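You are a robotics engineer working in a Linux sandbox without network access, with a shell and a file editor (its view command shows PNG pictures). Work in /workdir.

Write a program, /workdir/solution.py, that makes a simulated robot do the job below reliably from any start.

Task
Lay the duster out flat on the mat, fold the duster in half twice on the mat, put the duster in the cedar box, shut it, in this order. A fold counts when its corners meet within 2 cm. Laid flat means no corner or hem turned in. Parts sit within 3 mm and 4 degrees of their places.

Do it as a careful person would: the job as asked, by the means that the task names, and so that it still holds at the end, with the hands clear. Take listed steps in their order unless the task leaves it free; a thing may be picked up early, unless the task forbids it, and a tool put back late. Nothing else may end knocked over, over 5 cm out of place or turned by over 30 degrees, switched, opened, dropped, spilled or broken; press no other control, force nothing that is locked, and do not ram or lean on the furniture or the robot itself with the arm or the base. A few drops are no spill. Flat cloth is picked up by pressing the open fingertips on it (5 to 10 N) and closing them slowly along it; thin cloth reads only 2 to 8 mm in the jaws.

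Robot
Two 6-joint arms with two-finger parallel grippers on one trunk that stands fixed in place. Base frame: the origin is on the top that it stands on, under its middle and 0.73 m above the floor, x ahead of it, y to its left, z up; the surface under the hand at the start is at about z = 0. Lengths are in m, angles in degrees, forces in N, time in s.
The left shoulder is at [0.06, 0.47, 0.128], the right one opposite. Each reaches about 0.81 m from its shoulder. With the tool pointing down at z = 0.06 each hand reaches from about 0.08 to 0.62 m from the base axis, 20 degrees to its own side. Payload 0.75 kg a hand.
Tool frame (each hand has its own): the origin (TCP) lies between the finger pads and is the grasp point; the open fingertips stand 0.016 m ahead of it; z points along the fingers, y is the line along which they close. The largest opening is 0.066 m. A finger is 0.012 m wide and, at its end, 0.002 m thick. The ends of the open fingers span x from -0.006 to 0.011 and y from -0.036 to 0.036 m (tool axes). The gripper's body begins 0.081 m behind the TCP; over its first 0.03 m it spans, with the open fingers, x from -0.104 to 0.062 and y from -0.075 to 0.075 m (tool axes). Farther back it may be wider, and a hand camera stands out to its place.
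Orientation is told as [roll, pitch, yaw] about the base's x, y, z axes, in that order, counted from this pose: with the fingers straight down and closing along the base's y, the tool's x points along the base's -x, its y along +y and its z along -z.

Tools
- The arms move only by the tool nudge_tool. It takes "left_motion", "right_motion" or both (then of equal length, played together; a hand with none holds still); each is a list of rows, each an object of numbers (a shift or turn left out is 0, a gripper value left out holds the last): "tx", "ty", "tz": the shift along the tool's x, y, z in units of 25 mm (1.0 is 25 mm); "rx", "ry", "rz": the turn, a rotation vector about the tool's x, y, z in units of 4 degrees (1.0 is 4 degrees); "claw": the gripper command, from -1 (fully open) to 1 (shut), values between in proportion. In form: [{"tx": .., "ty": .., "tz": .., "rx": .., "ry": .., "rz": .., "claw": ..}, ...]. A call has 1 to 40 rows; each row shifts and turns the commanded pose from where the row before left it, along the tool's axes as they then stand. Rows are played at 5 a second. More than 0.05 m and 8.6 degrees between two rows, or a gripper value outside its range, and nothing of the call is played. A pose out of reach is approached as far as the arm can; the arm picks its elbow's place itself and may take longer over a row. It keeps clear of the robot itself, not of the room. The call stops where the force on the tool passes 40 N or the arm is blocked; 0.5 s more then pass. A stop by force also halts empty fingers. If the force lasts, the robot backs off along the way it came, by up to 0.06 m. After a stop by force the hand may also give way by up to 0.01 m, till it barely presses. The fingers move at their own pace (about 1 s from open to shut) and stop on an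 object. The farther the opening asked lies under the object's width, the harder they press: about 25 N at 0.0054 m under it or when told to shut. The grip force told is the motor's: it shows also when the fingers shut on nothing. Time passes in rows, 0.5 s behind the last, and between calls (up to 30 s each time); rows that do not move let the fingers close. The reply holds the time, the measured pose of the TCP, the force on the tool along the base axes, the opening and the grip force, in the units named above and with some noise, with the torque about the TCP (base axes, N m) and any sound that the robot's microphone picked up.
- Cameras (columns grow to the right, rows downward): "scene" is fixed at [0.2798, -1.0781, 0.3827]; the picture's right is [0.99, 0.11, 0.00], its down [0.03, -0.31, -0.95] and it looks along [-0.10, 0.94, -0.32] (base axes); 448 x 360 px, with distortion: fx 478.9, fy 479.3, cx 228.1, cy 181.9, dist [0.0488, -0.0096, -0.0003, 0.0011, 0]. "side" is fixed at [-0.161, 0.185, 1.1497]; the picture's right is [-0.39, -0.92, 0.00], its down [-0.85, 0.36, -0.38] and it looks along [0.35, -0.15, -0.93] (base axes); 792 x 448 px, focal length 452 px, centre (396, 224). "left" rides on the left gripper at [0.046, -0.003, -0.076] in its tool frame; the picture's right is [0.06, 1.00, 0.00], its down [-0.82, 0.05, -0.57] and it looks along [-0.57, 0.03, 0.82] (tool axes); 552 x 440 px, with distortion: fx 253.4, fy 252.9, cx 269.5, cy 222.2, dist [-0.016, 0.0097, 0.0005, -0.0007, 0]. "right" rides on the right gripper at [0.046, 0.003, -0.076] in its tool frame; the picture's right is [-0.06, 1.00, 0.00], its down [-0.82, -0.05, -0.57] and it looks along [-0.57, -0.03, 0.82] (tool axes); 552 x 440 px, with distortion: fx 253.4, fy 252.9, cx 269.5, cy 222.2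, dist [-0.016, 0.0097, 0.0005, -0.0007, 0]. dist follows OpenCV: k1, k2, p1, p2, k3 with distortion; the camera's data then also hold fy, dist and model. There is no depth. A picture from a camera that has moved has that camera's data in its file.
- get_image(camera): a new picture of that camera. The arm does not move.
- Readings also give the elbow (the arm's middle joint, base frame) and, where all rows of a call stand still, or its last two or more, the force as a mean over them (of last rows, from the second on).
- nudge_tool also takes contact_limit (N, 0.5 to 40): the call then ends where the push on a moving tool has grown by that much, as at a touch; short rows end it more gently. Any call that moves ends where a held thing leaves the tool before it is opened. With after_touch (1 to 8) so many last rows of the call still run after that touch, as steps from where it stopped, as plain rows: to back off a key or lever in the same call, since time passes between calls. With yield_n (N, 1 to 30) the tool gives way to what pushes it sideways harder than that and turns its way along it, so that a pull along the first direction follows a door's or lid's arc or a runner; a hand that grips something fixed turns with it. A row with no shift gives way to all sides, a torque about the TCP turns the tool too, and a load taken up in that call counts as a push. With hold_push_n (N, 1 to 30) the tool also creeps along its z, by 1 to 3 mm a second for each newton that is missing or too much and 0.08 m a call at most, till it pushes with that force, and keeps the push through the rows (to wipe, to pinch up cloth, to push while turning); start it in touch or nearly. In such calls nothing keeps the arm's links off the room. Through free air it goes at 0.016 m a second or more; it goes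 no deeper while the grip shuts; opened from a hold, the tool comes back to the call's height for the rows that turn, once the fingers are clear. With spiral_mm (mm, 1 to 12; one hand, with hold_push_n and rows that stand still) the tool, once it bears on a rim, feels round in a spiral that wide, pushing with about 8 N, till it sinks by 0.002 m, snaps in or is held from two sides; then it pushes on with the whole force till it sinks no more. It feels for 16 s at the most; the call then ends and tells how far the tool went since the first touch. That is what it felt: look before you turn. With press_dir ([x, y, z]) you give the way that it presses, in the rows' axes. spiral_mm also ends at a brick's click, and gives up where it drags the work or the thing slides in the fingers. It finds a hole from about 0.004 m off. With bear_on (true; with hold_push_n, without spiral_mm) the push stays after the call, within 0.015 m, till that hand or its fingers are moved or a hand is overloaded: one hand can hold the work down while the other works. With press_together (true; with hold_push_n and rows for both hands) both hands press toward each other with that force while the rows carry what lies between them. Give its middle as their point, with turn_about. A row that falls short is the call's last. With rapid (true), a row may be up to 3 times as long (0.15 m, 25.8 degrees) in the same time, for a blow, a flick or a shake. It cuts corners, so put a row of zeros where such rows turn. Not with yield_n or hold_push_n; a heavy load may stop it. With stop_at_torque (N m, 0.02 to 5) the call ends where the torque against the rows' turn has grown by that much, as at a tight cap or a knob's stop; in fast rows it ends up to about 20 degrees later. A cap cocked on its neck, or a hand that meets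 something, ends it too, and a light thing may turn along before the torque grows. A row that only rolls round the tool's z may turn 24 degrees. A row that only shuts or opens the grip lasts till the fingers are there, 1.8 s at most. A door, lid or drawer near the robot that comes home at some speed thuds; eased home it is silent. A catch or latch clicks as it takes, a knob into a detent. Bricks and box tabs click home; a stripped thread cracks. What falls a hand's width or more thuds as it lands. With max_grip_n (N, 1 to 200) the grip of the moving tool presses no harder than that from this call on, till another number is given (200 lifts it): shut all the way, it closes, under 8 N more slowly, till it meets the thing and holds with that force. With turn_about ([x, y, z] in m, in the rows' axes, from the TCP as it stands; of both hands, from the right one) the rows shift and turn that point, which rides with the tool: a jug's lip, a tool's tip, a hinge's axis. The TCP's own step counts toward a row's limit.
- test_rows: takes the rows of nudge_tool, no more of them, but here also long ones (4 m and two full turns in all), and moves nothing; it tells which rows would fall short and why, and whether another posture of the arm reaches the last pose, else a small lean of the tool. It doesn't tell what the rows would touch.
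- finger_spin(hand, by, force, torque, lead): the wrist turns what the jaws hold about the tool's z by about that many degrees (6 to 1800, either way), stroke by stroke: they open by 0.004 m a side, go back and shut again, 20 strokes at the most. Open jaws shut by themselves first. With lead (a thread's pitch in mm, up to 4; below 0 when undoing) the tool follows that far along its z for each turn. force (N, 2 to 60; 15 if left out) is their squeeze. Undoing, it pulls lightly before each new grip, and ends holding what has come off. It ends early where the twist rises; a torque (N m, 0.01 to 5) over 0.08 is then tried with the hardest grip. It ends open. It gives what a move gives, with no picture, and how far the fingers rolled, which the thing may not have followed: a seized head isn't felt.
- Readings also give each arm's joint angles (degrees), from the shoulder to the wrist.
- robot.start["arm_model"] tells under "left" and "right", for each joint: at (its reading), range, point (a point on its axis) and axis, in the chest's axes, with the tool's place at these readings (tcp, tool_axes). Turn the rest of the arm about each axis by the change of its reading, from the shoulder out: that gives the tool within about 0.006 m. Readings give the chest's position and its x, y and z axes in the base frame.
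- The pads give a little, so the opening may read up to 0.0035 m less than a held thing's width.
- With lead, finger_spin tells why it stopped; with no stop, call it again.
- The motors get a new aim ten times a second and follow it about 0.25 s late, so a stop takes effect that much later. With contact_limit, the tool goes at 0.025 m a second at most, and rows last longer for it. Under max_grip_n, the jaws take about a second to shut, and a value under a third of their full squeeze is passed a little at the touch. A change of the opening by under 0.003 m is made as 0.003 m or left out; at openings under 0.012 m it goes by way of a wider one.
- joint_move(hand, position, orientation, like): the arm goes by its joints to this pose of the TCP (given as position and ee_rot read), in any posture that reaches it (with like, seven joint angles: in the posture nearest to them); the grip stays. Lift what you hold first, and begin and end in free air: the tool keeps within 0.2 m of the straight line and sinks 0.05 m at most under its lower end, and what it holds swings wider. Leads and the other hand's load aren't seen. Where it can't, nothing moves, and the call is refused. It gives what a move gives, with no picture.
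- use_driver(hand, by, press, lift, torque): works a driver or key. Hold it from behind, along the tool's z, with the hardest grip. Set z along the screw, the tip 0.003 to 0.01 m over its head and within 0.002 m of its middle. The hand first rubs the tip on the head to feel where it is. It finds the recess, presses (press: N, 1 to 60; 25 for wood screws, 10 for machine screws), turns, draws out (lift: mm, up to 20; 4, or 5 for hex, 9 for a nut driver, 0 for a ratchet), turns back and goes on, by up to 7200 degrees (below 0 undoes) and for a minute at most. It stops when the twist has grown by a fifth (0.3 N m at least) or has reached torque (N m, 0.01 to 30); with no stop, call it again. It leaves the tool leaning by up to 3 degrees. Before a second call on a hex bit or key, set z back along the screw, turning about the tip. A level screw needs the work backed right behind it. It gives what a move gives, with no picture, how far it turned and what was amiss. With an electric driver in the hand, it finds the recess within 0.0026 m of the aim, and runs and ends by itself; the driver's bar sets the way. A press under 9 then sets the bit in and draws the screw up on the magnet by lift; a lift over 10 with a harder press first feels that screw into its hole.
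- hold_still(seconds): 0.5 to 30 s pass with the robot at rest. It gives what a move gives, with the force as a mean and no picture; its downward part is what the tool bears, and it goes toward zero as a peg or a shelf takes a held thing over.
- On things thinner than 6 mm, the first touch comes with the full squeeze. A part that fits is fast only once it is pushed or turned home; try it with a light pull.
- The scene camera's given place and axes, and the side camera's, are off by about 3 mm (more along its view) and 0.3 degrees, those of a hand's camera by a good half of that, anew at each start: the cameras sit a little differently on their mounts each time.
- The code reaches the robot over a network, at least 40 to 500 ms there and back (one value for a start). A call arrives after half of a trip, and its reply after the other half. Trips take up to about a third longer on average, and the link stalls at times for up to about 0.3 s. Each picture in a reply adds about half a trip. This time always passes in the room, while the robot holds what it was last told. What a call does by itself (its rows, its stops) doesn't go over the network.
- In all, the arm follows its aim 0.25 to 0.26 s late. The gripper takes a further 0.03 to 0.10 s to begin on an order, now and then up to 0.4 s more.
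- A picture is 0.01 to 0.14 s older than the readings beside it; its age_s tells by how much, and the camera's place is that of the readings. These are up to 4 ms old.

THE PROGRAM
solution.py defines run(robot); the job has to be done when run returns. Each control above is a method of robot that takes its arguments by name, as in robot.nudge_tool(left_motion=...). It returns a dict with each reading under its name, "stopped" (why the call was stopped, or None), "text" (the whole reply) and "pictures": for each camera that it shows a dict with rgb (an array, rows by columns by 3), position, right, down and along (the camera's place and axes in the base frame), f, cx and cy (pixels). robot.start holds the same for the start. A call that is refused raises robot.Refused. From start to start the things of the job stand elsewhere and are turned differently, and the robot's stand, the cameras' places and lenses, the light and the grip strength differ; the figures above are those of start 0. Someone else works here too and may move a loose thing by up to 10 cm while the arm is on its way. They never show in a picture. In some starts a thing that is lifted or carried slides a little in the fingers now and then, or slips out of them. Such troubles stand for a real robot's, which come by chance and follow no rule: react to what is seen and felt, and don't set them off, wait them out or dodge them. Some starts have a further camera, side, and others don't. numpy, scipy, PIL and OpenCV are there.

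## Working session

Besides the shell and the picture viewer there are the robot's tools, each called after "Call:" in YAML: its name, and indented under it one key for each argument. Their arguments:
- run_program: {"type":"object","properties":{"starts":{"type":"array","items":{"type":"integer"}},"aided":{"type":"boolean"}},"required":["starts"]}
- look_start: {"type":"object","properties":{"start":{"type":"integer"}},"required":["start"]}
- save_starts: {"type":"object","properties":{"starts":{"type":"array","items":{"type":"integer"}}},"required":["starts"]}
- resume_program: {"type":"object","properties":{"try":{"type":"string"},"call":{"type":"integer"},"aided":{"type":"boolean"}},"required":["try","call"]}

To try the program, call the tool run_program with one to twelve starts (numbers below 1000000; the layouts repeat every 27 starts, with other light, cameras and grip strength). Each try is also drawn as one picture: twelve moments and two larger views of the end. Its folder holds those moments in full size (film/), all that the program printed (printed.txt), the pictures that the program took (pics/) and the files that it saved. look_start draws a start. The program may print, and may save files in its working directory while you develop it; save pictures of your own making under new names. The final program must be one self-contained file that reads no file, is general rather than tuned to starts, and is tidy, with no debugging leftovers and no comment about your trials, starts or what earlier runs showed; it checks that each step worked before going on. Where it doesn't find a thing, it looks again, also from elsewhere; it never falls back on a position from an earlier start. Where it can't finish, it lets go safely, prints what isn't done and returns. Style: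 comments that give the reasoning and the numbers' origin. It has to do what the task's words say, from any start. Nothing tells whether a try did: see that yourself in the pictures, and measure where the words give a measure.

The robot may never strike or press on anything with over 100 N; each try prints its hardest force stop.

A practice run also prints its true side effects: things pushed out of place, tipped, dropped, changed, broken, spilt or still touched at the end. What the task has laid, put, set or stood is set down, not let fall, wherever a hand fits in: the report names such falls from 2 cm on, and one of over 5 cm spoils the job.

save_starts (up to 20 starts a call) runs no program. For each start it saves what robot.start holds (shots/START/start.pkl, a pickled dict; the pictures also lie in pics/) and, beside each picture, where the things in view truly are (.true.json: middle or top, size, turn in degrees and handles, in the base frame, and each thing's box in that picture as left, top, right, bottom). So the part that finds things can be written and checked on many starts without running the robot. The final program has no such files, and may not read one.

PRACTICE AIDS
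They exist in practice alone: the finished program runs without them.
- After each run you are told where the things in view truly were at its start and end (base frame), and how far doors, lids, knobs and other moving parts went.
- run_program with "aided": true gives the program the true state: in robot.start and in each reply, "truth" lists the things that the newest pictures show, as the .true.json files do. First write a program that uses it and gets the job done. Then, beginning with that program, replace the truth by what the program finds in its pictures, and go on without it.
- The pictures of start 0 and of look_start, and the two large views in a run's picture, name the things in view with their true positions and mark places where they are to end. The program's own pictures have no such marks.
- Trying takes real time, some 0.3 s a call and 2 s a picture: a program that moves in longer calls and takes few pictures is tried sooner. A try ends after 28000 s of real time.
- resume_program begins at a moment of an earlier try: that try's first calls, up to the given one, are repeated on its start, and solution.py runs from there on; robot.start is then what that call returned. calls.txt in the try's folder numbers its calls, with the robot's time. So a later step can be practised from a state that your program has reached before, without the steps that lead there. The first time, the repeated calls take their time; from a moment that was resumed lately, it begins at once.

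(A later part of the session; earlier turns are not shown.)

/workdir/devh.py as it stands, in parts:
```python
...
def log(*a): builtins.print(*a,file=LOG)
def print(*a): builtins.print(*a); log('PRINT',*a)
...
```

```bash
cd /workdir; cat > tmp/seq.py <<'EOF'
import sys,re,glob
for d in sorted(glob.glob('/workdir/runs/%s_start*'%sys.argv[1]),key=lambda d:int(d.split('start')[-1])):
    out=[]
    for l in open(d+'/log.txt'):
        if l.startswith('QUAD'):
            w=l.split(); m=re.search(r'open ([\d.]+)',l); b=re.search(r'blunt (\[.*?\])',l); g=re.search(r'GAPS (\[.*?\])',l)
            o=float(m.group(1)); s='%s:%s %.2f'%(w[1],w[2],o)
            if o>0.9: s+=' b%d'%max(eval(b.group(1)))
            if g: gg=eval(g.group(1)); s+=' G%s'%(sorted(gg)[:2] if w[2]=='F1' else max(gg))
            out.append(s)
        elif l.startswith(('PRINT','CRASH','TROUBLE')): out.append('!'+l.strip()[:60])
        elif l.startswith('END'): out.append(l.strip())
    print(d.split('/')[-1],' | '.join(out)); print()
EOF
python3 tmp/seq.py 091
```

```text
091_start48 1:start 0.40 | 2:corner 0.47 | 3:ends-m 0.47 | 4:ends 0.45 | 5:hem 0.62 | 6:hem-x 0.24 | 7:corner 0.33 | 8:ends-m 0.30 | 9:ends-m 0.27 | 10:corner 0.24 | 11:corner 0.29 | 12:ends-m 0.31 | 13:corner 0.33 | 14:ends 0.45 | 15:corner-m 0.50 | !PRINT Gave up: the duster will not lie flat.  Not done: lay  | END t726 #367

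091_start49 1:start 0.31 | 2:corner 0.28 | 3:ends 0.59 | 4:hem 0.77 | 5:hem 1.01 b8 | 6:hem 1.01 b7 | 7:F1 0.50 G[8, 30] | 8:F2 0.27 G23 | !PRINT Starting over: the fold's corners do not meet. | 9:F2 0.27 G23 | 10:corner 0.29 | 11:ends-m 0.30 | 12:ends 0.28 | 13:corner 0.24 | 14:ends 0.32 | 15:corner 0.32 | 16:ends 0.32 | 17:corner 0.39 | 18:ends 0.40 | 19:corner 0.41 | !PRINT Gave up: the duster will not lie flat.  Not done: lay  | END t932 #494

091_start50 1:start 0.37 | 2:corner 0.44 | 3:ends 0.51 | 4:hem 0.51 | 5:ends 0.40 | 6:corner 0.31 | 7:ends 0.50 | 8:hem 0.71 | 9:hem 0.79 | 10:hem 0.99 b6 | 11:hem 1.00 b6 | 12:F1 0.51 G[11, 22] | 13:F2 0.26 G26 | 14:box 0.25 G30 | !PRINT Done: the duster is folded twice and lies in the shut  | END t802 #448

091_start51 1:start 0.31 | 2:corner 0.46 | 3:ends 0.56 | 4:hem 1.02 b7 | 5:hem 1.03 b6 | 6:F1 0.53 G[5, 11] | 7:F2 0.26 G13 | 8:box 0.22 G11 | !PRINT Starting over: the duster came unfolded in the box. | 9:box 0.24 G11 | 10:fetch 0.36 | 11:corner 0.43 | 12:ends 0.45 | 13:corner 0.45 | 14:ends-m 0.44 | 15:ends 0.43 | 16:corner 0.44 | 17:ends 0.48 | 18:hem 0.85 | 19:hem 0.83 | 20:hem 0.76 | !PRINT Gave up: the duster will not lie flat.  Not done: lay  | END t978 #497

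091_start52 1:start 0.35 | 2:corner 0.40 | 3:ends 0.58 | 4:hem 1.01 b4 | 5:hem 1.02 b5 | 6:F1 0.52 G[5, 14] | 7:F2 0.26 G15 | 8:box 0.26 G18 | !PRINT Done: the duster is folded twice and lies in the shut  | END t394 #232

091_start53 1:start 0.37 | 2:corner 0.61 | 3:ends 0.55 | 4:hem 1.03 b17 | 5:brush 1.04 b15 | 6:hem 1.00 b22 | 7:brush 0.96 b14 | 8:flip 0.83 | 9:hem 0.99 b6 | 10:hem 1.00 b7 | 11:F1 0.52 G[8, 15] | 12:F2 0.26 G15 | 13:box 0.26 G14 | !PRINT Done: the duster is folded twice and lies in the shut  | END t630 #386

091_start54 1:start 0.38 | 2:corner 0.41 | 3:ends 0.37 | 4:corner 0.47 | 5:ends 0.55 | 6:hem 1.01 b5 | 7:hem 1.01 b10 | 8:brush 1.01 b10 | 9:hem-m 0.97 b10 | 10:hem 1.03 b15 | 11:brush 1.02 b6 | 12:slide 1.03 b5 | 13:hem 0.98 b9 | 14:brush 1.01 b7 | 15:hem 1.03 b4 | 16:hem 1.03 b5 | 17:F1 0.52 G[9, 10] | 18:F2 0.26 G18 | 19:box 0.25 G15 | !PRINT Done: the duster is folded twice and lies in the shut  | END t769 #483

091_start55 1:start 0.30 | 2:corner 0.37 | 3:ends 0.42 | 4:corner-m 0.43 | 5:corner-m 0.45 | 6:corner 0.38 | 7:corner 0.26 | 8:corner 0.27 | 9:ends 0.40 | 10:corner 0.35 | 11:ends 0.46 | 12:hem 0.70 | 13:hem 0.72 | 14:hem 0.98 b23 | 15:brush 1.00 b23 | !PRINT Gave up: the duster will not lie flat.  Not done: lay  | END t675 #371

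091_start56 1:start 0.37 | 2:corner 0.43 | 3:ends 0.48 | 4:hem 1.00 b17 | 5:brush 1.02 b19 | 6:hem 1.03 b16 | 7:brush 1.04 b15 | 8:flip 0.86 | 9:hem 0.89 | 10:hem 1.01 b11 | 11:brush 1.02 b8 | 12:brush 1.02 b9 | 13:F1 0.51 G[4, 16] | 14:F2 0.26 G20 | 15:box 0.25 G17 | !PRINT Done: the duster is folded twice and lies in the shut  | END t711 #429

091_start57 1:start 0.37 | 2:corner 0.51 | 3:ends 0.53 | 4:hem 0.90 | 5:hem 1.03 b4 | 6:slide 1.03 b4 | 7:slide 1.03 b5 | 8:F1 0.52 G[13, 13] | 9:F2 0.30 G70 | !PRINT Starting over: the fold's corners do not meet. | 10:F2 0.31 G70 | 11:corner 0.23 | 12:ends 0.28 | 13:corner 0.37 | 14:ends 0.49 | 15:hem-m 0.48 | 16:hem 0.56 | 17:hem 0.95 b42 | 18:brush 0.96 b46 | 19:hem-x 0.89 | !PRINT Gave up: the duster will not lie flat.  Not done: lay  | END t925 #474

091_start58 1:start 0.36 | 2:corner 0.35 | 3:ends 0.56 | 4:hem 1.01 b9 | 5:brush 1.01 b8 | 6:brush 1.01 b7 | 7:F1 0.52 G[3, 7] | 8:F2 0.24 G29 | 9:box 0.25 G28 | 10:box 0.25 G28 | 11:box 0.25 G28 | !PRINT Starting over: the folded duster was not carried to th | 12:box 0.25 G28 | 13:corner 0.40 | 14:corner 0.47 | 15:ends 0.51 | 16:hem 0.88 | 17:hem 1.00 b6 | 18:slide 1.02 b5 | 19:slide 1.02 b5 | 20:F1 0.53 G[2, 8] | 21:F2 0.26 G9 | 22:box 0.25 G10 | !PRINT Done: the duster is folded twice and lies in the shut  | END t904 #545

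091_start59 1:start 0.29 | 2:corner 0.54 | 3:ends 0.56 | 4:hem 1.01 b2 | 5:hem 1.01 b5 | 6:F1 0.52 G[11, 11] | 7:F2 0.27 G15 | 8:box 0.22 G15 | !PRINT Starting over: the duster came unfolded in the box. | 9:box 0.24 G15 | 10:fetch 0.29 | 11:corner 0.40 | 12:ends 0.32 | 13:corner 0.39 | 14:ends 0.49 | 15:corner 0.49 | 16:ends 0.53 | 17:hem 0.85 | 18:hem 1.01 b10 | 19:brush 0.97 b12 | 20:brush 0.97 b8 | !PRINT Gave up: the duster will not lie flat.  Not done: lay  | END t924 #486
```

```bash
cd /workdir && for s in 50 51 52 53 54 56 58 59; do echo == $s; grep -v "^ #" runs/091_start$s/log.txt | awk '/STEP stow/{p=1} /STEP shut|Starting over/{p=0} p' | cut -c1-300; done
```

```text
== 50
STEP stow t686 #387
FOUND box [291.  205.1] [-0.7172] (array([291.6, 205.3,  35. ]), -90.0, 0) t692 #394
PLAN Stow tried 1 tests 1 cpu 0.1 0
ACT nip True 0.0033
ACT bite True 0.003 [160, -71, 26] [12, 10, 19, 26, 14, 15] t731 #411
FOUND box [291.2 205.1] [-0.7118] (array([291.6, 205.3,  35. ]), -90.0, 0) t750 #418
QUAD 14 box t750 #418 open 0.25 mid [292, 213] sides [140, 132, 121, 140] diag [185, 191] blunt [4, 4, 1, 3] tip [111, 113, 115, 99] stray 3 true sides [8, 4, 21, 30] diag [10, 21] open 0.26 top 0.041 z[28, 20, 20, 21] GAPS [8, 9, 22, 30, 12, 21] [[217, 154, 21], [224, 150, 20], [223, 146, 28], [243
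== 51
STEP stow t319 #187
FOUND box [288.1 201.6] [0.0532] (array([288.8, 202.5,  35. ]), -90.0, 0) t322 #191
PLAN Stow tried 1 tests 1 cpu 0.1 0
ACT nip True 0.004
ACT bite True 0.0035 [158, -89, 24] [3, 14, 9, 7, 13, 7] t358 #208
FOUND box [288.2 201.7] [0.0485] (array([288.8, 202.5,  35. ]), -90.0, 0) t376 #215
QUAD 8 box t376 #215 open 0.22 mid [276, 213] sides [121, 139, 107, 134] diag [178, 177] blunt [5, 5, 5, 3] tip [128, 113, 116, 119] stray 4 true sides [4, 5, 6, 4] diag [9, 4] open 0.23 top 0.05 z[19, 25, 18, 19] GAPS [5, 9, 9, 4, 11, 4] [[216, 148, 19], [220, 146, 18], [223, 142, 25], [217, 144, 1
== 52
STEP stow t296 #174
FOUND box [285.7 200.9] [-0.3704] (array([285.5, 201.3,  35. ]), -90.0, 0) t299 #178
PLAN Stow tried 1 tests 1 cpu 0.1 0
ACT nip True 0.0038
ACT bite True 0.0032 [161, -92, 29] [8, 4, 12, 2, 10, 9] t329 #195
FOUND box [285.4 201. ] [-0.3636] (array([285.5, 201.3,  35. ]), -90.0, 0) t347 #202
QUAD 8 box t347 #202 open 0.26 mid [293, 207] sides [134, 135, 130, 143] diag [190, 193] blunt [4, 1, 1, 11] tip [123, 95, 107, 111] stray 9 true sides [11, 4, 14, 5] diag [11, 16] open 0.27 top 0.035 z[22, 18, 28, 26] GAPS [12, 4, 17, 6, 13, 18] [[228, 137, 22], [225, 148, 26], [229, 148, 28], [232
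== 53
STEP stow t533 #328
FOUND box [285.2 203. ] [-0.3559] (array([285.3, 202.3,  35. ]), -90.0, 0) t536 #331
PLAN Stow tried 1 tests 1 cpu 0.1 0
ACT nip True 0.0031
ACT bite True 0.0029 [163, -87, 24] [6, 12, 14, 4, 13, 7] t567 #349
FOUND box [285.7 202.9] [-0.3249] (array([285.3, 202.3,  35. ]), -90.0, 0) t584 #356
QUAD 13 box t584 #356 open 0.26 mid [283, 211] sides [137, 135, 130, 139] diag [193, 189] blunt [11, 2, 0, 5] tip [111, 110, 93, 139] stray 9 true sides [2, 9, 9, 2] diag [11, 3] open 0.27 top 0.036 z[20, 28, 18, 20] GAPS [2, 12, 14, 3, 13, 3] [[217, 145, 20], [217, 143, 20], [224, 136, 28], [219, 1
== 54
STEP stow t669 #424
FOUND box [283.  205.9] [0.1695] (array([282.8, 205.9,  35. ]), -90.0, 0) t674 #430
PLAN Stow tried 1 tests 1 cpu 0.1 0
ACT nip True 0.0044
ACT bite True 0.0031 [154, -78, 26] [5, 12, 9, 14, 14, 10] t706 #447
FOUND box [283.7 206.1] [0.1005] (array([282.8, 205.9,  35. ]), -90.0, 0) t724 #454
QUAD 19 box t724 #454 open 0.25 mid [281, 219] sides [138, 134, 131, 135] diag [192, 189] blunt [6, 2, 2, 3] tip [117, 106, 97, 108] stray 4 true sides [1, 11, 5, 14] diag [11, 14] open 0.27 top 0.037 z[22, 18, 18, 28] GAPS [3, 15, 8, 14, 13, 14] [[223, 145, 21], [223, 146, 18], [215, 153, 28], [210
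== 56
STEP stow t614 #371
FOUND box [292.1 205. ] [-0.2137] (array([292.7, 205.1,  35. ]), -90.0, 0) t617 #374
PLAN Stow tried 1 tests 1 cpu 0.1 0
ACT nip True 0.004
ACT bite True 0.0032 [167, -93, 26] [11, 4, 10, 17, 7, 10] t649 #392
FOUND box [292.2 204.8] [-0.1863] (array([292.7, 205.1,  35. ]), -90.0, 0) t666 #399
QUAD 15 box t666 #399 open 0.25 mid [287, 221] sides [141, 135, 125, 131] diag [193, 183] blunt [9, 2, 1, 1] tip [142, 105, 105, 98] stray 6 true sides [7, 3, 6, 15] diag [8, 9] open 0.26 top 0.038 z[18, 26, 26, 18] GAPS [11, 3, 6, 17, 11, 9] [[236, 149, 26], [229, 148, 18], [228, 151, 19], [222, 15
== 58
STEP stow t322 #203
FOUND box [296.3 202.8] [-0.5828] (array([297.1, 202.1,  35. ]), -90.0, 0) t328 #209
PLAN Stow tried 2 tests 1 cpu 0.2 0
ACT nip False 0.0
ACT bite False 0.0659 [274, 272, 199] [5, 13, 28, 11, 18, 15] t348 #221
QUAD 9 box t357 #229 open 0.25 mid [168, -112] sides [135, 142, 119, 138] diag [184, 193] blunt [5, 6, 5, 2] tip [114, 117, 117, 115] stray 7 true sides [5, 13, 28, 11] diag [18, 15] open 0.25 top 0.032 z[1, 3, 3, 2] GAPS [5, 13, 28, 11, 18, 15] [[107, -173, 2], [102, -172, 1], [90, -167, 2], [115, 
FOUND box [296.1 202.9] [-0.5968] (array([297.1, 202.1,  35. ]), -90.0, 0) t360 #233
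PLAN Stow tried 2 tests 1 cpu 0.2 0
ACT nip False 0.0
ACT bite False 0.0659 [273, 273, 199] [5, 12, 28, 11, 18, 16] t378 #244
QUAD 10 box t384 #249 open 0.25 mid [152, -127] sides [135, 141, 116, 138] diag [183, 192] blunt [6, 6, 5, 2] tip [110, 106, 115, 117] stray 7 true sides [5, 12, 28, 11] diag [18, 16] open 0.25 top 0.033 z[1, 3, 3, 2] GAPS [5, 12, 28, 11, 18, 16] [[92, -189, 2], [87, -187, 1], [75, -184, 2], [100, -
FOUND box [296.2 202.7] [-0.6058] (array([297.1, 202.1,  35. ]), -90.0, 0) t387 #253
PLAN Stow tried 2 tests 1 cpu 0.2 0
ACT nip False 0.0
ACT bite False 0.0659 [274, 273, 199] [5, 13, 28, 11, 18, 16] t404 #264
QUAD 11 box t410 #269 open 0.25 mid [144, -140] sides [135, 140, 118, 138] diag [182, 193] blunt [5, 7, 6, 2] tip [121, 116, 119, 106] stray 7 true sides [5, 13, 28, 11] diag [18, 16] open 0.25 top 0.031 z[1, 3, 3, 1] GAPS [5, 13, 28, 11, 18, 16] [[81, -199, 2], [76, -197, 1], [64, -193, 1], [89, -2
STEP stow t798 #486
FOUND box [296.4 202.4] [-0.5849] (array([297.1, 202.1,  35. ]), -90.0, 0) t801 #489
PLAN Stow tried 1 tests 1 cpu 0.2 0
ACT nip True 0.0035
ACT bite True 0.0034 [167, -105, 26] [12, 9, 2, 8, 6, 9] t838 #507
FOUND box [296.  202.5] [-0.5979] (array([297.1, 202.1,  35. ]), -90.0, 0) t856 #514
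QUAD 22 box t856 #514 open 0.25 mid [285, 211] sides [137, 134, 127, 135] diag [191, 186] blunt [7, 5, 2, 2] tip [127, 114, 96, 97] stray 5 true sides [9, 5, 1, 6] diag [5, 4] open 0.27 top 0.037 z[20, 23, 23, 20] GAPS [10, 5, 2, 8, 6, 4] [[227, 141, 23], [218, 143, 20], [222, 140, 19], [221, 141, 1
== 59
STEP stow t328 #189
FOUND box [288.4 202.1] [-0.4596] (array([288.6, 201.9,  35. ]), -90.0, 0) t334 #195
PLAN Stow tried 1 tests 1 cpu 0.2 0
ACT nip True 0.0034
ACT bite True 0.0031 [151, -81, 27] [6, 13, 8, 3, 10, 9] t368 #212
FOUND box [288.2 202.2] [-0.4703] (array([288.6, 201.9,  35. ]), -90.0, 0) t387 #219
QUAD 8 box t387 #219 open 0.22 mid [287, 214] sides [119, 143, 111, 131] diag [179, 179] blunt [1, 5, 4, 2] tip [105, 112, 110, 105] stray 4 true sides [5, 0, 6, 1] diag [5, 6] open 0.23 top 0.05 z[20, 18, 18, 18] GAPS [5, 15, 13, 1, 14, 7] [[225, 145, 20], [230, 145, 18], [230, 145, 33], [224, 145,
```

```bash
cd /workdir && cat pick.py; for s in 50 51 52 53 54 56 58 59; do echo -n "$s: "; grep -B3 "^QUAD [0-9]* box" runs/091_start$s/log.txt | grep "look" | awk '{printf "%s ",$3}'; echo -n " bite "; grep "left bite" runs/091_start$s/log.txt | awk '{printf "%s ",$3}'; echo; done
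```

```text
import sys,glob,pickle,cv2,numpy as np
# pick.py RUN cols width start:n,n,n ...
run,cols,w=sys.argv[1],int(sys.argv[2]),int(sys.argv[3]); ims=[]
for a in sys.argv[4:]:
    s,ns=a.split(':')
    for n in ns.split(','):
        f='/workdir/runs/%s_start%s/look%03d.pkl'%(run,s,int(n))
        o=pickle.load(open(f,'rb')); im=cv2.resize(cv2.imdecode(o['pic']['rgb'],1)[...,::-1],(w,int(w*0.8)),interpolation=cv2.INTER_AREA).copy()
        cv2.putText(im,s+' '+n+' '+o['cam']+' '+o['tag'],(3,14),0,0.45,(0,255,255),1); ims.append(im)
ims+=[ims[0]*0]*(-len(ims)%cols)
cv2.imwrite('/workdir/tmp/a.png',np.vstack([np.hstack(ims[i:i+cols]) for i in range(0,len(ims),cols)]))
50: 52  bite 51 
51: 38 39  bite 37 
52: 37  bite 36 
53: 49  bite 48 
54: 66  bite 65 
56: 53  bite 52 
58: 40 41 44 47 48 80  bite 39 43 46 79 
59: 41 42  bite 40 
```

```bash
cd /workdir && python3 pick.py 091 4 400 51:37,38,39 59:40,41,42 50:51,52 52:37 53:49 54:66 56:53 58:37,39,40,80
```

```text
(no output)
```

View /workdir/tmp/a.png

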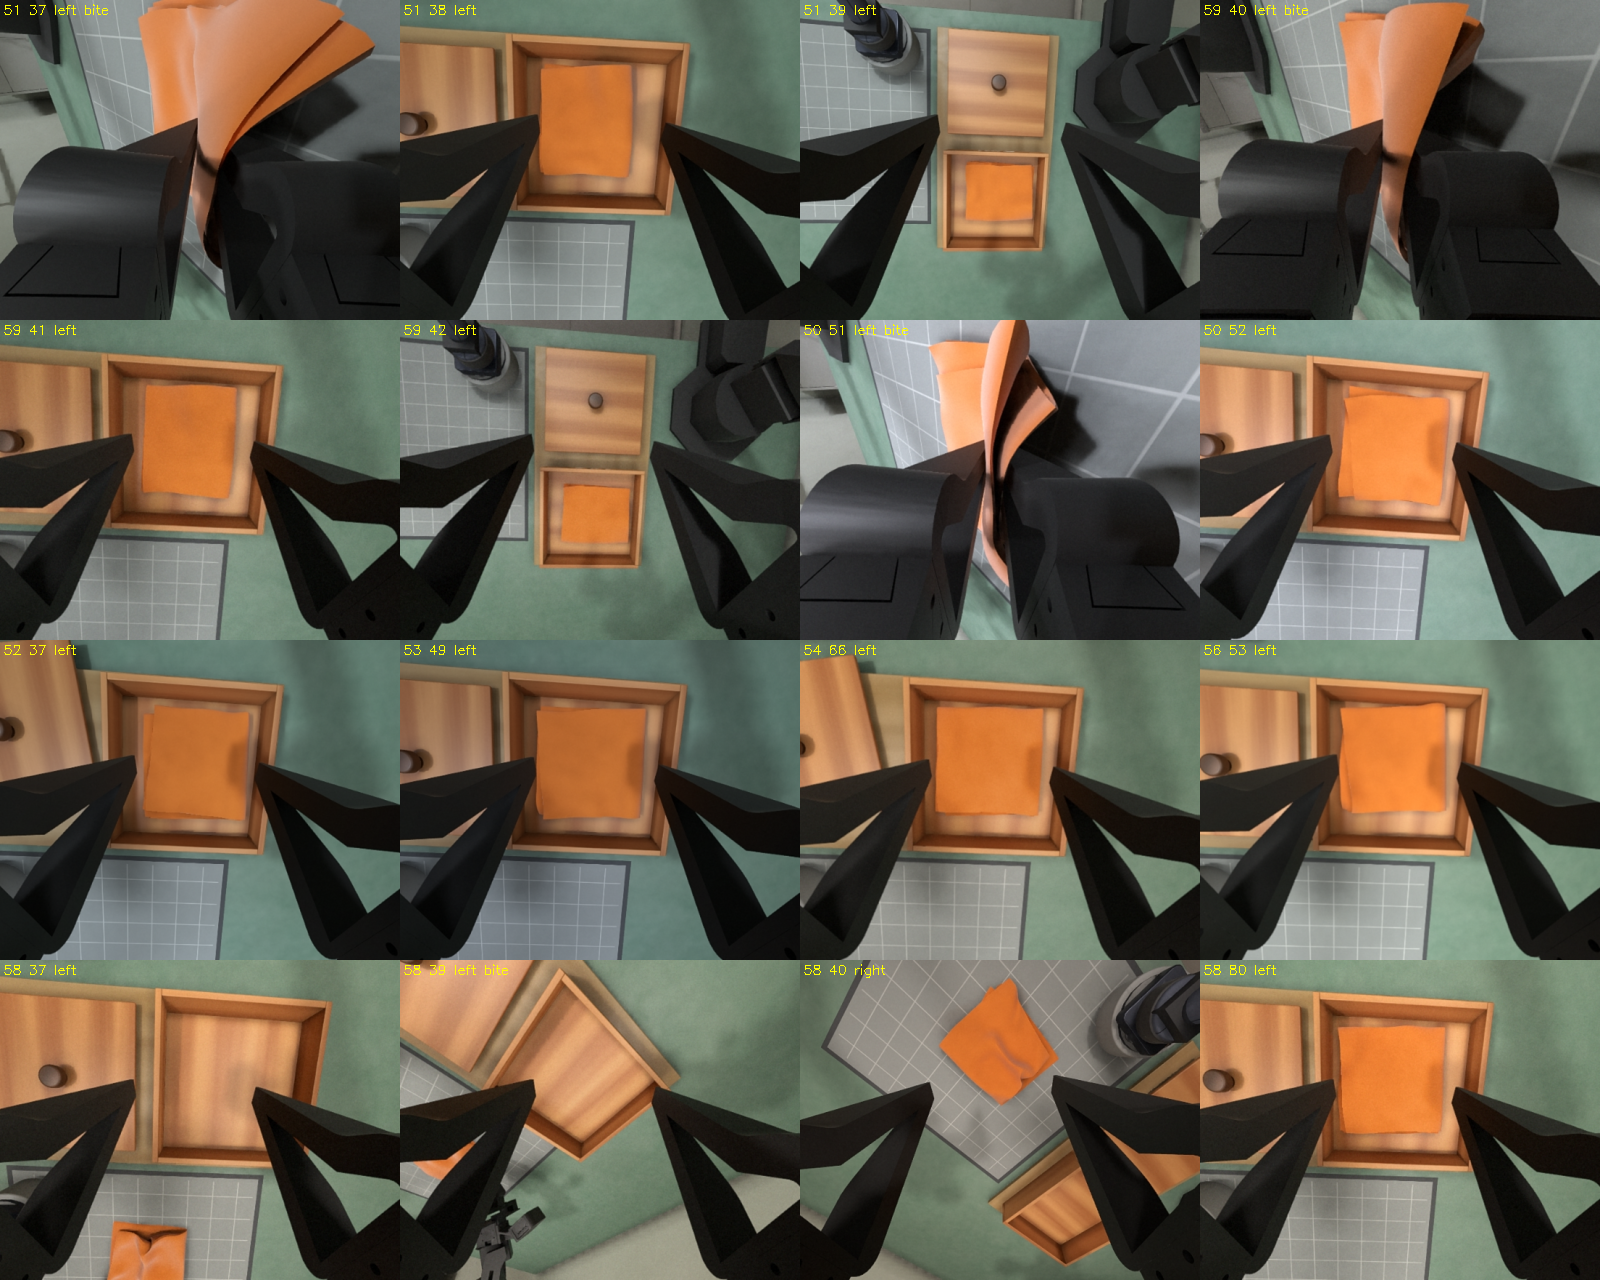

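```bash
cd /workdir && for s in 49 50 51 52 53 54 56 57 58 59; do echo == $s; grep -v "^ #" runs/091_start$s/log.txt | awk '/STEP F1/{p=1; print prev} /STEP stow|Starting over/{p=0} p; {prev=$0}' | grep -v "^PLAN\|^STEP\|^HELD\|ACT F1\|turned" | sed -e 's/ t[0-9]* #[0-9]*//; s/tip \[[0-9, ]*\] stray/stray/; s/true sides.*top/top/' | cut -c1-280; done
```

```text
== 49
QUAD 6 hem open 1.01 mid [206, -148] sides [271, 267, 270, 271] diag [387, 377] blunt [7, 5, 0, 1] stray 6 top 0.01 z[3, 1, 9, 6]
PINCHED [([12, 8, 19], -0.3)] [(0.0044, 5.9)] spots [[198, -261]] corners [[60, -271], [80, -3], [329, -290], [351, -20]] moved [[23, -11], [-2, -6], [-19, -4], [2, -4]]
PINCHED [([-5, -25, 25], 0.2)] [(0.003, 5.1)] spots [[214, -36]] corners [[80, -284], [78, -18], [308, -298], [348, -32]] moved [[-1, 3], [22, 8], [0, 0], [-15, 7]]
QUAD 7 F1 open 0.50 mid [212, -116] sides [263, 137, 267, 136] diag [299, 297] blunt [4, 4, 10, 2] stray 8 top 0.019 z[8, 1, 1, 1] GAPS [263, 8, 242, 30, 265, 240] [[341, -192, 1], [78, -179, 8], [76, -177, 1], [318, -172, 1]]
LEG [294, -79, 32] [325, -83, 21] [[345, -192, 1], [78, -177, 9], [76, -175, 1], [324, -173, 1]]
LEG [293, -80, 32] [322, -82, 21] [[346, -191, 1], [78, -177, 9], [76, -175, 1], [324, -172, 1]]
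LEG [293, -80, 33] [297, -156, 26] [[328, -204, 23], [77, -176, 9], [76, -174, 1], [315, -196, 23]]
LEG [293, -80, 34] [300, -158, 26] [[329, -204, 23], [77, -176, 9], [76, -174, 1], [315, -198, 23]]
ACT scoop True [0.0023, 0.0032] tips [[293, -80, 35], [310, -165, 20]] plan [[292, -72], [314, -168]] [[323, -204, 28], [77, -176, 9], [75, -174, 1], [310, -189, 30]]
ACT shift [-4, 6] target [111, -181] tip [141, -152, 39] [[147, -191, 57], [113, -178, 7], [105, -174, 1], [151, -174, 51]]
QUAD 8 F2 open 0.27 mid [159, -107] sides [150, 133, 129, 142] diag [196, 194] blunt [6, 5, 1, 3] stray 8 top 0.023 z[9, 8, 8, 8] GAPS [19, 8, 12, 23, 16, 7] [[85, -174, 9], [104, -174, 5], [98, -171, 1], [107, -169, 8]]
== 50
QUAD 11 hem open 1.00 mid [205, -135] sides [266, 273, 270, 262] diag [379, 379] blunt [2, 6, 6, 5] stray 6 top 0.011 z[1, 1, 6, 4]
PINCHED [([-2, 24, 25], -0.5)] [(0.0026, 10.6)] spots [[201, -247]] corners [[59, -261], [77, 3], [332, -272], [337, 3]] moved [[26, -14], [-5, -6], [-17, -4], [4, -4]]
PINCHED [([-17, -44, 29], 0.2)] [(0.0022, 25.5)] spots [[208, -23]] corners [[89, -283], [73, -13], [317, -277], [337, -6]] moved [[-4, 4], [18, 7], [1, 0], [-13, 4]]
QUAD 12 F1 open 0.51 mid [217, -107] sides [273, 135, 266, 138] diag [303, 302] blunt [9, 4, 15, 4] stray 13 top 0.019 z[6, 1, 1, 2] GAPS [11, 267, 22, 269, 275, 262] [[75, -165, 2], [83, -171, 6], [350, -177, 1], [344, -156, 1]]
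LEG [298, -72, 33] [327, -75, 20] [[75, -164, 2], [83, -170, 6], [354, -180, 1], [348, -161, 1]]
LEG [298, -72, 34] [324, -73, 19] [[75, -164, 2], [83, -170, 6], [354, -178, 1], [347, -159, 1]]
LEG [297, -72, 35] [304, -145, 23] [[75, -164, 2], [83, -170, 6], [311, -204, 17], [314, -186, 16]]
LEG [297, -72, 35] [307, -149, 23] [[75, -164, 2], [83, -170, 6], [314, -203, 18], [315, -184, 17]]
ACT scoop True [0.0022, 0.0026] tips [[297, -73, 36], [318, -157, 17]] plan [[297, -64], [323, -158]] [[75, -164, 2], [83, -170, 6], [306, -203, 34], [307, -193, 27]]
ACT shift [-11, 24] target [120, -174] tip [152, -143, 43] [[111, -153, 2], [121, -160, 8], [138, -186, 31], [158, -182, 39]]
QUAD 13 F2 open 0.26 mid [165, -86] sides [133, 137, 135, 142] diag [198, 189] blunt [4, 4, 3, 6] stray 4 top 0.028 z[11, 5, 5, 2] GAPS [11, 11, 18, 26, 16, 15] [[96, -151, 2], [105, -158, 2], [102, -163, 11], [119, -163, 5]]
== 51
QUAD 5 hem open 1.03 mid [210, -148] sides [269, 268, 276, 276] diag [379, 391] blunt [0, 6, 4, 4] stray 4 top 0.007 z[6, 2, 1, 1]
PINCHED [([8, -51, 20], -0.2), ([2, 20, 41], -0.2)] [(0.0027, 5.7), (0.004, 4.1)] spots [[214, -34], [207, -262]] corners [[68, -278], [75, -5], [340, -285], [349, -20]] moved [[21, -2], [22, -1], [-18, -4], [-16, 3]]
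QUAD 6 F1 open 0.53 mid [206, -117] sides [272, 138, 273, 139] diag [306, 306] blunt [6, 5, 3, 4] stray 5 top 0.015 z[3, 8, 1, 1] GAPS [5, 266, 11, 271, 270, 267] [[65, -177, 3], [69, -176, 1], [335, -186, 1], [335, -194, 8]]
LEG [291, -82, 30] [318, -85, 20] [[65, -176, 3], [68, -175, 1], [337, -188, 1], [336, -197, 10]]
LEG [291, -82, 32] [298, -162, 25] [[64, -175, 3], [68, -174, 1], [318, -203, 23], [317, -202, 35]]
ACT scoop True [0.0022, 0.0025] tips [[291, -82, 33], [310, -172, 19]] plan [[290, -76], [310, -173]] [[64, -175, 3], [68, -174, 1], [319, -199, 35], [319, -199, 45]]
ACT shift [-3, 10] target [105, -180] tip [134, -154, 41] [[103, -174, 3], [104, -172, 1], [131, -181, 61], [126, -186, 58]]
QUAD 7 F2 open 0.26 mid [164, -103] sides [137, 137, 135, 139] diag [197, 190] blunt [5, 1, 3, 3] stray 3 top 0.018 z[2, 13, 13, 1] GAPS [3, 13, 12, 5, 12, 6] [[91, -168, 3], [93, -167, 1], [97, -171, 13], [93, -173, 2]]
== 52
QUAD 5 hem open 1.02 mid [199, -147] sides [269, 269, 272, 271] diag [378, 386] blunt [2, 3, 5, 4] stray 3 top 0.009 z[1, 1, 6, 2]
PINCHED [([-23, -27, 37], 0.4), ([5, 32, 24], -0.2)] [(0.0028, 6.3), (0.003, 7.0)] spots [[202, -34], [196, -260]] corners [[59, -278], [63, -7], [329, -291], [335, -19]] moved [[22, -4], [18, -1], [-16, 0], [-20, 3]]
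QUAD 6 F1 open 0.52 mid [211, -113] sides [273, 135, 273, 136] diag [303, 306] blunt [4, 9, 1, 6] stray 7 top 0.019 z[2, 3, 1, 2] GAPS [266, 14, 270, 5, 275, 261] [[75, -178, 2], [341, -184, 3], [350, -174, 1], [80, -179, 1]]
LEG [294, -77, 32] [329, -81, 20] [[75, -176, 2], [344, -188, 2], [355, -177, 1], [81, -176, 1]]
LEG [294, -77, 32] [324, -80, 20] [[75, -176, 2], [344, -188, 2], [355, -176, 1], [81, -176, 1]]
LEG [294, -77, 33] [299, -149, 20] [[75, -175, 2], [325, -205, 21], [329, -202, 19], [80, -176, 1]]
LEG [294, -77, 34] [303, -154, 20] [[75, -175, 2], [331, -197, 28], [333, -195, 25], [80, -176, 1]]
ACT scoop True [0.0022, 0.0022] tips [[294, -77, 34], [316, -163, 14]] plan [[293, -70], [319, -163]] [[74, -175, 2], [330, -195, 39], [334, -192, 37], [79, -176, 1]]
ACT shift [4, 8] target [107, -179] tip [137, -151, 40] [[112, -173, 2], [126, -185, 61], [127, -177, 69], [114, -173, 1]]
QUAD 7 F2 open 0.26 mid [171, -103] sides [139, 137, 136, 134] diag [192, 194] blunt [3, 3, 3, 2] stray 2 top 0.019 z[2, 1, 13, 13] GAPS [8, 7, 15, 2, 13, 9] [[108, -174, 2], [103, -171, 7], [104, -168, 13], [109, -175, 1]]
== 53
QUAD 10 hem open 1.00 mid [203, -153] sides [273, 267, 262, 271] diag [370, 388] blunt [7, 3, 3, 1] stray 5 top 0.015 z[12, 1, 1, 1]
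PINCHED [([-4, 28, 16], -0.0)] [(0.0036, 7.4)] spots [[197, -265]] corners [[65, -270], [81, -1], [332, -300], [338, -28]] moved [[20, -10], [-8, -9], [-21, -6], [3, -3]]
PINCHED [([-41, -34, 39], 0.2)] [(0.0034, 4.4)] spots [[210, -41]] corners [[85, -285], [74, -19], [313, -311], [340, -37]] moved [[-1, 0], [14, 5], [1, 5], [-21, 8]]
QUAD 11 F1 open 0.52 mid [211, -119] sides [274, 137, 267, 137] diag [302, 304] blunt [4, 8, 1, 3] stray 5 top 0.015 z[5, 4, 4, 2] GAPS [265, 15, 269, 8, 276, 259] [[70, -178, 5], [335, -190, 14], [346, -188, 4], [77, -178, 2]]
LEG [292, -83, 32] [318, -90, 21] [[70, -177, 6], [339, -187, 13], [348, -182, 1], [77, -177, 2]]
LEG [292, -84, 33] [302, -164, 26] [[70, -176, 6], [319, -202, 35], [322, -200, 1], [77, -177, 2]]
ACT scoop True [0.0019, 0.0029] tips [[293, -84, 34], [315, -173, 19]] plan [[292, -77], [318, -173]] [[69, -175, 6], [319, -204, 49], [305, -205, 14], [76, -176, 2]]
ACT shift [3, 11] target [100, -182] tip [132, -154, 41] [[103, -174, 6], [119, -191, 54], [149, -183, 43], [106, -173, 2]]
QUAD 12 F2 open 0.26 mid [170, -102] sides [140, 133, 130, 140] diag [199, 184] blunt [7, 3, 3, 3] stray 5 top 0.024 z[1, 1, 1, 3] GAPS [7, 13, 15, 4, 13, 8] [[107, -167, 3], [105, -173, 1], [108, -173, 14], [111, -167, 1]]
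== 54
QUAD 16 hem open 1.03 mid [207, -139] sides [271, 269, 273, 274] diag [390, 380] blunt [2, 2, 5, 1] stray 3 top 0.01 z[3, 2, 10, 1]
PINCHED [([15, -29, 48], 0.1), ([22, 22, 36], -0.4)] [(0.0024, 22.6), (0.0024, 23.1)] spots [[212, -25], [201, -253]] corners [[64, -272], [74, 2], [338, -276], [345, -9]] moved [[19, -1], [21, 1], [-19, -4], [-17, 2]]
QUAD 17 F1 open 0.52 mid [205, -119] sides [264, 140, 279, 136] diag [306, 303] blunt [2, 1, 1, 3] stray 2 top 0.016 z[9, 3, 1, 1] GAPS [10, 269, 9, 267, 266, 271] [[70, -180, 9], [67, -174, 1], [336, -185, 1], [337, -194, 3]]
LEG [292, -80, 28] [323, -87, 22] [[70, -178, 9], [68, -172, 1], [338, -187, 1], [339, -196, 3]]
LEG [292, -81, 29] [317, -85, 22] [[70, -178, 9], [68, -172, 1], [338, -187, 1], [339, -196, 3]]
LEG [292, -81, 30] [289, -162, 28] [[69, -177, 9], [67, -171, 1], [304, -204, 22], [308, -209, 27]]
LEG [292, -81, 31] [290, -165, 28] [[69, -177, 9], [67, -171, 1], [311, -203, 25], [313, -209, 29]]
ACT scoop True [0.0024, 0.0027] tips [[292, -81, 31], [304, -174, 19]] plan [[291, -75], [307, -174]] [[69, -176, 9], [66, -171, 1], [316, -200, 37], [313, -204, 45]]
ACT shift [-9, 20] target [108, -182] tip [138, -157, 40] [[101, -166, 9], [97, -160, 1], [126, -179, 64], [125, -188, 61]]
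QUAD 18 F2 open 0.26 mid [157, -96] sides [139, 139, 131, 137] diag [201, 185] blunt [8, 5, 3, 3] stray 5 top 0.02 z[3, 3, 3, 10] GAPS [5, 15, 10, 14, 18, 10] [[98, -162, 3], [95, -159, 1], [86, -151, 10], [85, -158, 3]]
== 56
QUAD 12 brush open 1.02 mid [210, -169] sides [268, 271, 275, 272] diag [385, 382] blunt [9, 4, 3, 7] stray 6 top 0.02 z[20, 1, 4, 1]
PINCHED [([16, -12, 44], -0.1), ([19, 23, 30], -0.2)] [(0.0032, 2.3), (0.0047, 3.4)] spots [[208, -55], [211, -283]] corners [[84, -303], [71, -41], [345, -303], [345, -32]] moved [[19, 2], [20, 4], [-16, -3], [-19, 2]]
QUAD 13 F1 open 0.51 mid [213, -111] sides [266, 138, 273, 135] diag [301, 303] blunt [4, 8, 3, 2] stray 5 top 0.019 z[2, 19, 5, 1] GAPS [270, 4, 261, 16, 267, 264] [[349, -170, 5], [79, -177, 1], [82, -179, 2], [342, -174, 19]]
LEG [295, -71, 34] [330, -75, 21] [[351, -170, 3], [79, -177, 1], [82, -178, 2], [344, -175, 19]]
LEG [295, -71, 34] [326, -74, 21] [[351, -169, 2], [79, -177, 1], [82, -178, 2], [344, -173, 19]]
LEG [295, -72, 35] [300, -145, 22] [[325, -182, 17], [79, -176, 1], [82, -178, 2], [325, -190, 37]]
LEG [295, -72, 35] [304, -151, 22] [[325, -180, 18], [79, -176, 1], [82, -178, 2], [329, -190, 33]]
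ACT scoop True [0.0018, 0.0032] tips [[295, -72, 36], [317, -160, 14]] plan [[294, -64], [320, -160]] [[324, -177, 26], [78, -176, 1], [81, -177, 2], [333, -188, 42]]
ACT shift [-7, 5] target [122, -179] tip [149, -147, 43] [[145, -165, 57], [113, -172, 1], [118, -175, 2], [136, -179, 68]]
QUAD 14 F2 open 0.26 mid [172, -103] sides [144, 133, 129, 138] diag [199, 185] blunt [7, 6, 3, 0] stray 7 top 0.024 z[1, 9, 9, 1] GAPS [11, 4, 12, 20, 9, 11] [[121, -171, 9], [113, -170, 1], [115, -173, 2], [103, -174, 1]]
== 57
QUAD 7 slide open 1.03 mid [208, -85] sides [271, 266, 278, 272] diag [378, 390] blunt [3, 2, 1, 5] stray 4 top 0.008 z[4, 3, 1, 7]
PINCHED [([16, 39, 28], -0.3)] [(0.0031, 4.0)] spots [[208, -198]] corners [[73, -219], [72, 52], [348, -221], [345, 50]] moved [[22, -9], [-2, -6], [-21, -8], [1, -2]]
PINCHED [([1, -9, 32], 0.2)] [(0.0031, 4.5)] spots [[208, 27]] corners [[89, -229], [71, 44], [321, -234], [344, 40]] moved [[-4, 4], [18, 6], [0, 4], [-18, 6]]
QUAD 8 F1 open 0.52 mid [207, -114] sides [267, 139, 274, 137] diag [303, 304] blunt [2, 3, 7, 3] stray 6 top 0.013 z[1, 1, 1, 13] GAPS [13, 271, 13, 263, 272, 262] [[69, -176, 13], [70, -181, 1], [341, -184, 1], [332, -185, 11]]
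LEG [289, -71, 30] [319, -78, 20] [[71, -166, 13], [71, -170, 1], [348, -175, 1], [339, -179, 8]]
LEG [289, -72, 30] [314, -76, 20] [[71, -166, 13], [72, -170, 1], [348, -172, 1], [339, -178, 8]]
LEG [289, -72, 31] [293, -151, 24] [[71, -165, 13], [72, -169, 1], [305, -204, 3], [301, -204, 12]]
LEG [289, -72, 32] [296, -156, 24] [[71, -165, 13], [72, -169, 1], [307, -202, 8], [304, -201, 18]]
ACT scoop True [0.0019, 0.0025] tips [[289, -72, 32], [309, -166, 17]] plan [[288, -67], [312, -165]] [[71, -165, 13], [72, -169, 1], [310, -197, 18], [301, -193, 33]]
ACT shift [0, 0] target [114, -181] tip [138, -151, 39] [[99, -132, 13], [99, -136, 1], [149, -182, 48], [141, -185, 37]]
QUAD 9 F2 open 0.30 mid [174, -83] sides [169, 138, 125, 203] diag [242, 200] blunt [54, 2, 2, 2] stray 36 top 0.023 z[1, 3, 8, 8] GAPS [8, 67, 5, 68, 70, 65] [[100, -125, 8], [100, -129, 1], [147, -177, 3], [142, -178, 1]]
== 58
QUAD 6 brush open 1.01 mid [206, -151] sides [269, 270, 271, 271] diag [376, 388] blunt [2, 7, 5, 3] stray 4 top 0.009 z[3, 1, 1, 1]
PINCHED [([-27, -21, 38], 0.1), ([-5, 21, 32], -0.1)] [(0.0027, 6.6), (0.0029, 9.8)] spots [[211, -38], [202, -264]] corners [[65, -281], [72, -10], [334, -291], [346, -26]] moved [[20, -4], [17, 0], [-18, 1], [-20, 5]]
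QUAD 7 F1 open 0.52 mid [220, -118] sides [269, 135, 274, 136] diag [304, 303] blunt [3, 3, 4, 4] stray 3 top 0.01 z[3, 6, 1, 1] GAPS [3, 268, 7, 271, 270, 269] [[80, -179, 3], [82, -177, 1], [350, -187, 1], [351, -192, 6]]
LEG [304, -81, 30] [331, -87, 20] [[88, -171, 3], [90, -168, 1], [359, -179, 1], [354, -184, 4]]
LEG [304, -81, 31] [309, -161, 26] [[88, -171, 3], [90, -168, 1], [338, -193, 34], [324, -204, 15]]
ACT scoop True [0.0022, 0.0026] tips [[303, -81, 31], [322, -172, 19]] plan [[303, -76], [324, -171]] [[88, -171, 3], [90, -168, 1], [341, -191, 44], [317, -203, 36]]
ACT shift [3, 15] target [115, -181] tip [145, -155, 41] [[125, -170, 2], [119, -168, 1], [133, -179, 64], [144, -190, 38]]
QUAD 8 F2 open 0.24 mid [182, -97] sides [137, 144, 116, 133] diag [195, 180] blunt [7, 5, 7, 2] stray 5 top 0.032 z[2, 3, 3, 2] GAPS [5, 13, 29, 11, 18, 16] [[121, -159, 2], [116, -158, 1], [104, -154, 2], [130, -167, 3]]
QUAD 19 slide open 1.02 mid [218, -143] sides [268, 269, 274, 274] diag [378, 389] blunt [2, 3, 1, 5] stray 4 top 0.008 z[5, 2, 4, 2]
PINCHED [([5, -34, 38], 0.0), ([13, 22, 33], -0.3)] [(0.0027, 11.0), (0.0029, 6.4)] spots [[218, -29], [217, -257]] corners [[81, -275], [84, -2], [353, -280], [358, -11]] moved [[21, -3], [20, 0], [-16, -2], [-20, 3]]
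QUAD 20 F1 open 0.53 mid [210, -122] sides [267, 138, 280, 138] diag [307, 305] blunt [2, 2, 2, 3] stray 2 top 0.013 z[1, 8, 1, 1] GAPS [8, 271, 2, 270, 271, 270] [[341, -192, 1], [341, -196, 8], [70, -184, 3], [71, -184, 1]]
LEG [295, -84, 29] [333, -92, 20] [[340, -198, 1], [339, -202, 7], [68, -180, 3], [69, -180, 1]]
LEG [295, -84, 30] [327, -89, 20] [[341, -196, 1], [341, -200, 4], [68, -180, 3], [69, -180, 1]]
LEG [296, -84, 31] [295, -161, 24] [[324, -207, 28], [325, -209, 34], [68, -180, 3], [69, -180, 1]]
LEG [296, -85, 32] [298, -165, 24] [[328, -205, 27], [328, -207, 32], [68, -180, 3], [69, -180, 1]]
ACT scoop True [0.0021, 0.0022] tips [[296, -85, 33], [311, -175, 16]] plan [[296, -78], [314, -175]] [[328, -205, 38], [326, -207, 44], [68, -179, 3], [69, -179, 1]]
ACT shift [-6, 3] target [119, -187] tip [145, -157, 41] [[138, -186, 69], [134, -190, 65], [115, -185, 3], [114, -185, 1]]
QUAD 21 F2 open 0.26 mid [173, -116] sides [138, 141, 128, 133] diag [196, 186] blunt [4, 7, 3, 1] stray 4 top 0.03 z[4, 3, 3, 4] GAPS [8, 9, 2, 6, 4, 9] [[109, -185, 7], [102, -183, 4], [111, -185, 3], [110, -185, 1]]
== 59
QUAD 5 hem open 1.01 mid [207, -148] sides [275, 266, 267, 270] diag [374, 388] blunt [1, 5, 1, 1] stray 3 top 0.013 z[3, 13, 2, 1]
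PINCHED [([7, 30, 23], -0.3)] [(0.0031, 4.8)] spots [[205, -260]] corners [[66, -277], [75, -3], [338, -289], [344, -20]] moved [[21, -10], [-7, -8], [-18, -10], [2, -4]]
PINCHED [([-22, -21, 34], 0.0)] [(0.0024, 30.7)] spots [[208, -36]] corners [[84, -291], [70, -20], [316, -305], [345, -33]] moved [[0, 0], [17, 7], [2, 5], [-20, 8]]
QUAD 6 F1 open 0.52 mid [210, -121] sides [275, 139, 266, 135] diag [304, 302] blunt [4, 6, 0, 1] stray 4 top 0.016 z[3, 6, 1, 1] GAPS [11, 270, 11, 270, 277, 264] [[70, -184, 3], [77, -176, 1], [347, -189, 1], [340, -195, 6]]
LEG [292, -81, 28] [318, -86, 21] [[72, -183, 3], [78, -176, 1], [353, -180, 1], [345, -188, 6]]
LEG [292, -81, 29] [301, -160, 25] [[72, -183, 3], [78, -176, 1], [323, -194, 3], [322, -207, 26]]
LEG [292, -81, 30] [304, -165, 25] [[72, -183, 3], [78, -176, 1], [328, -202, 25], [334, -200, 30]]
ACT scoop True [0.002, 0.0027] tips [[293, -81, 30], [317, -175, 19]] plan [[291, -76], [317, -174]] [[72, -183, 3], [78, -176, 1], [330, -196, 36], [333, -195, 42]]
ACT shift [-8, 14] target [101, -185] tip [130, -161, 39] [[92, -172, 3], [95, -166, 1], [122, -181, 62], [116, -182, 64]]
QUAD 7 F2 open 0.27 mid [158, -100] sides [138, 139, 133, 143] diag [198, 193] blunt [2, 5, 2, 5] stray 4 top 0.018 z[4, 15, 1, 1] GAPS [7, 15, 12, 3, 13, 9] [[78, -159, 3], [83, -154, 1], [83, -160, 15], [79, -162, 4]]
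```

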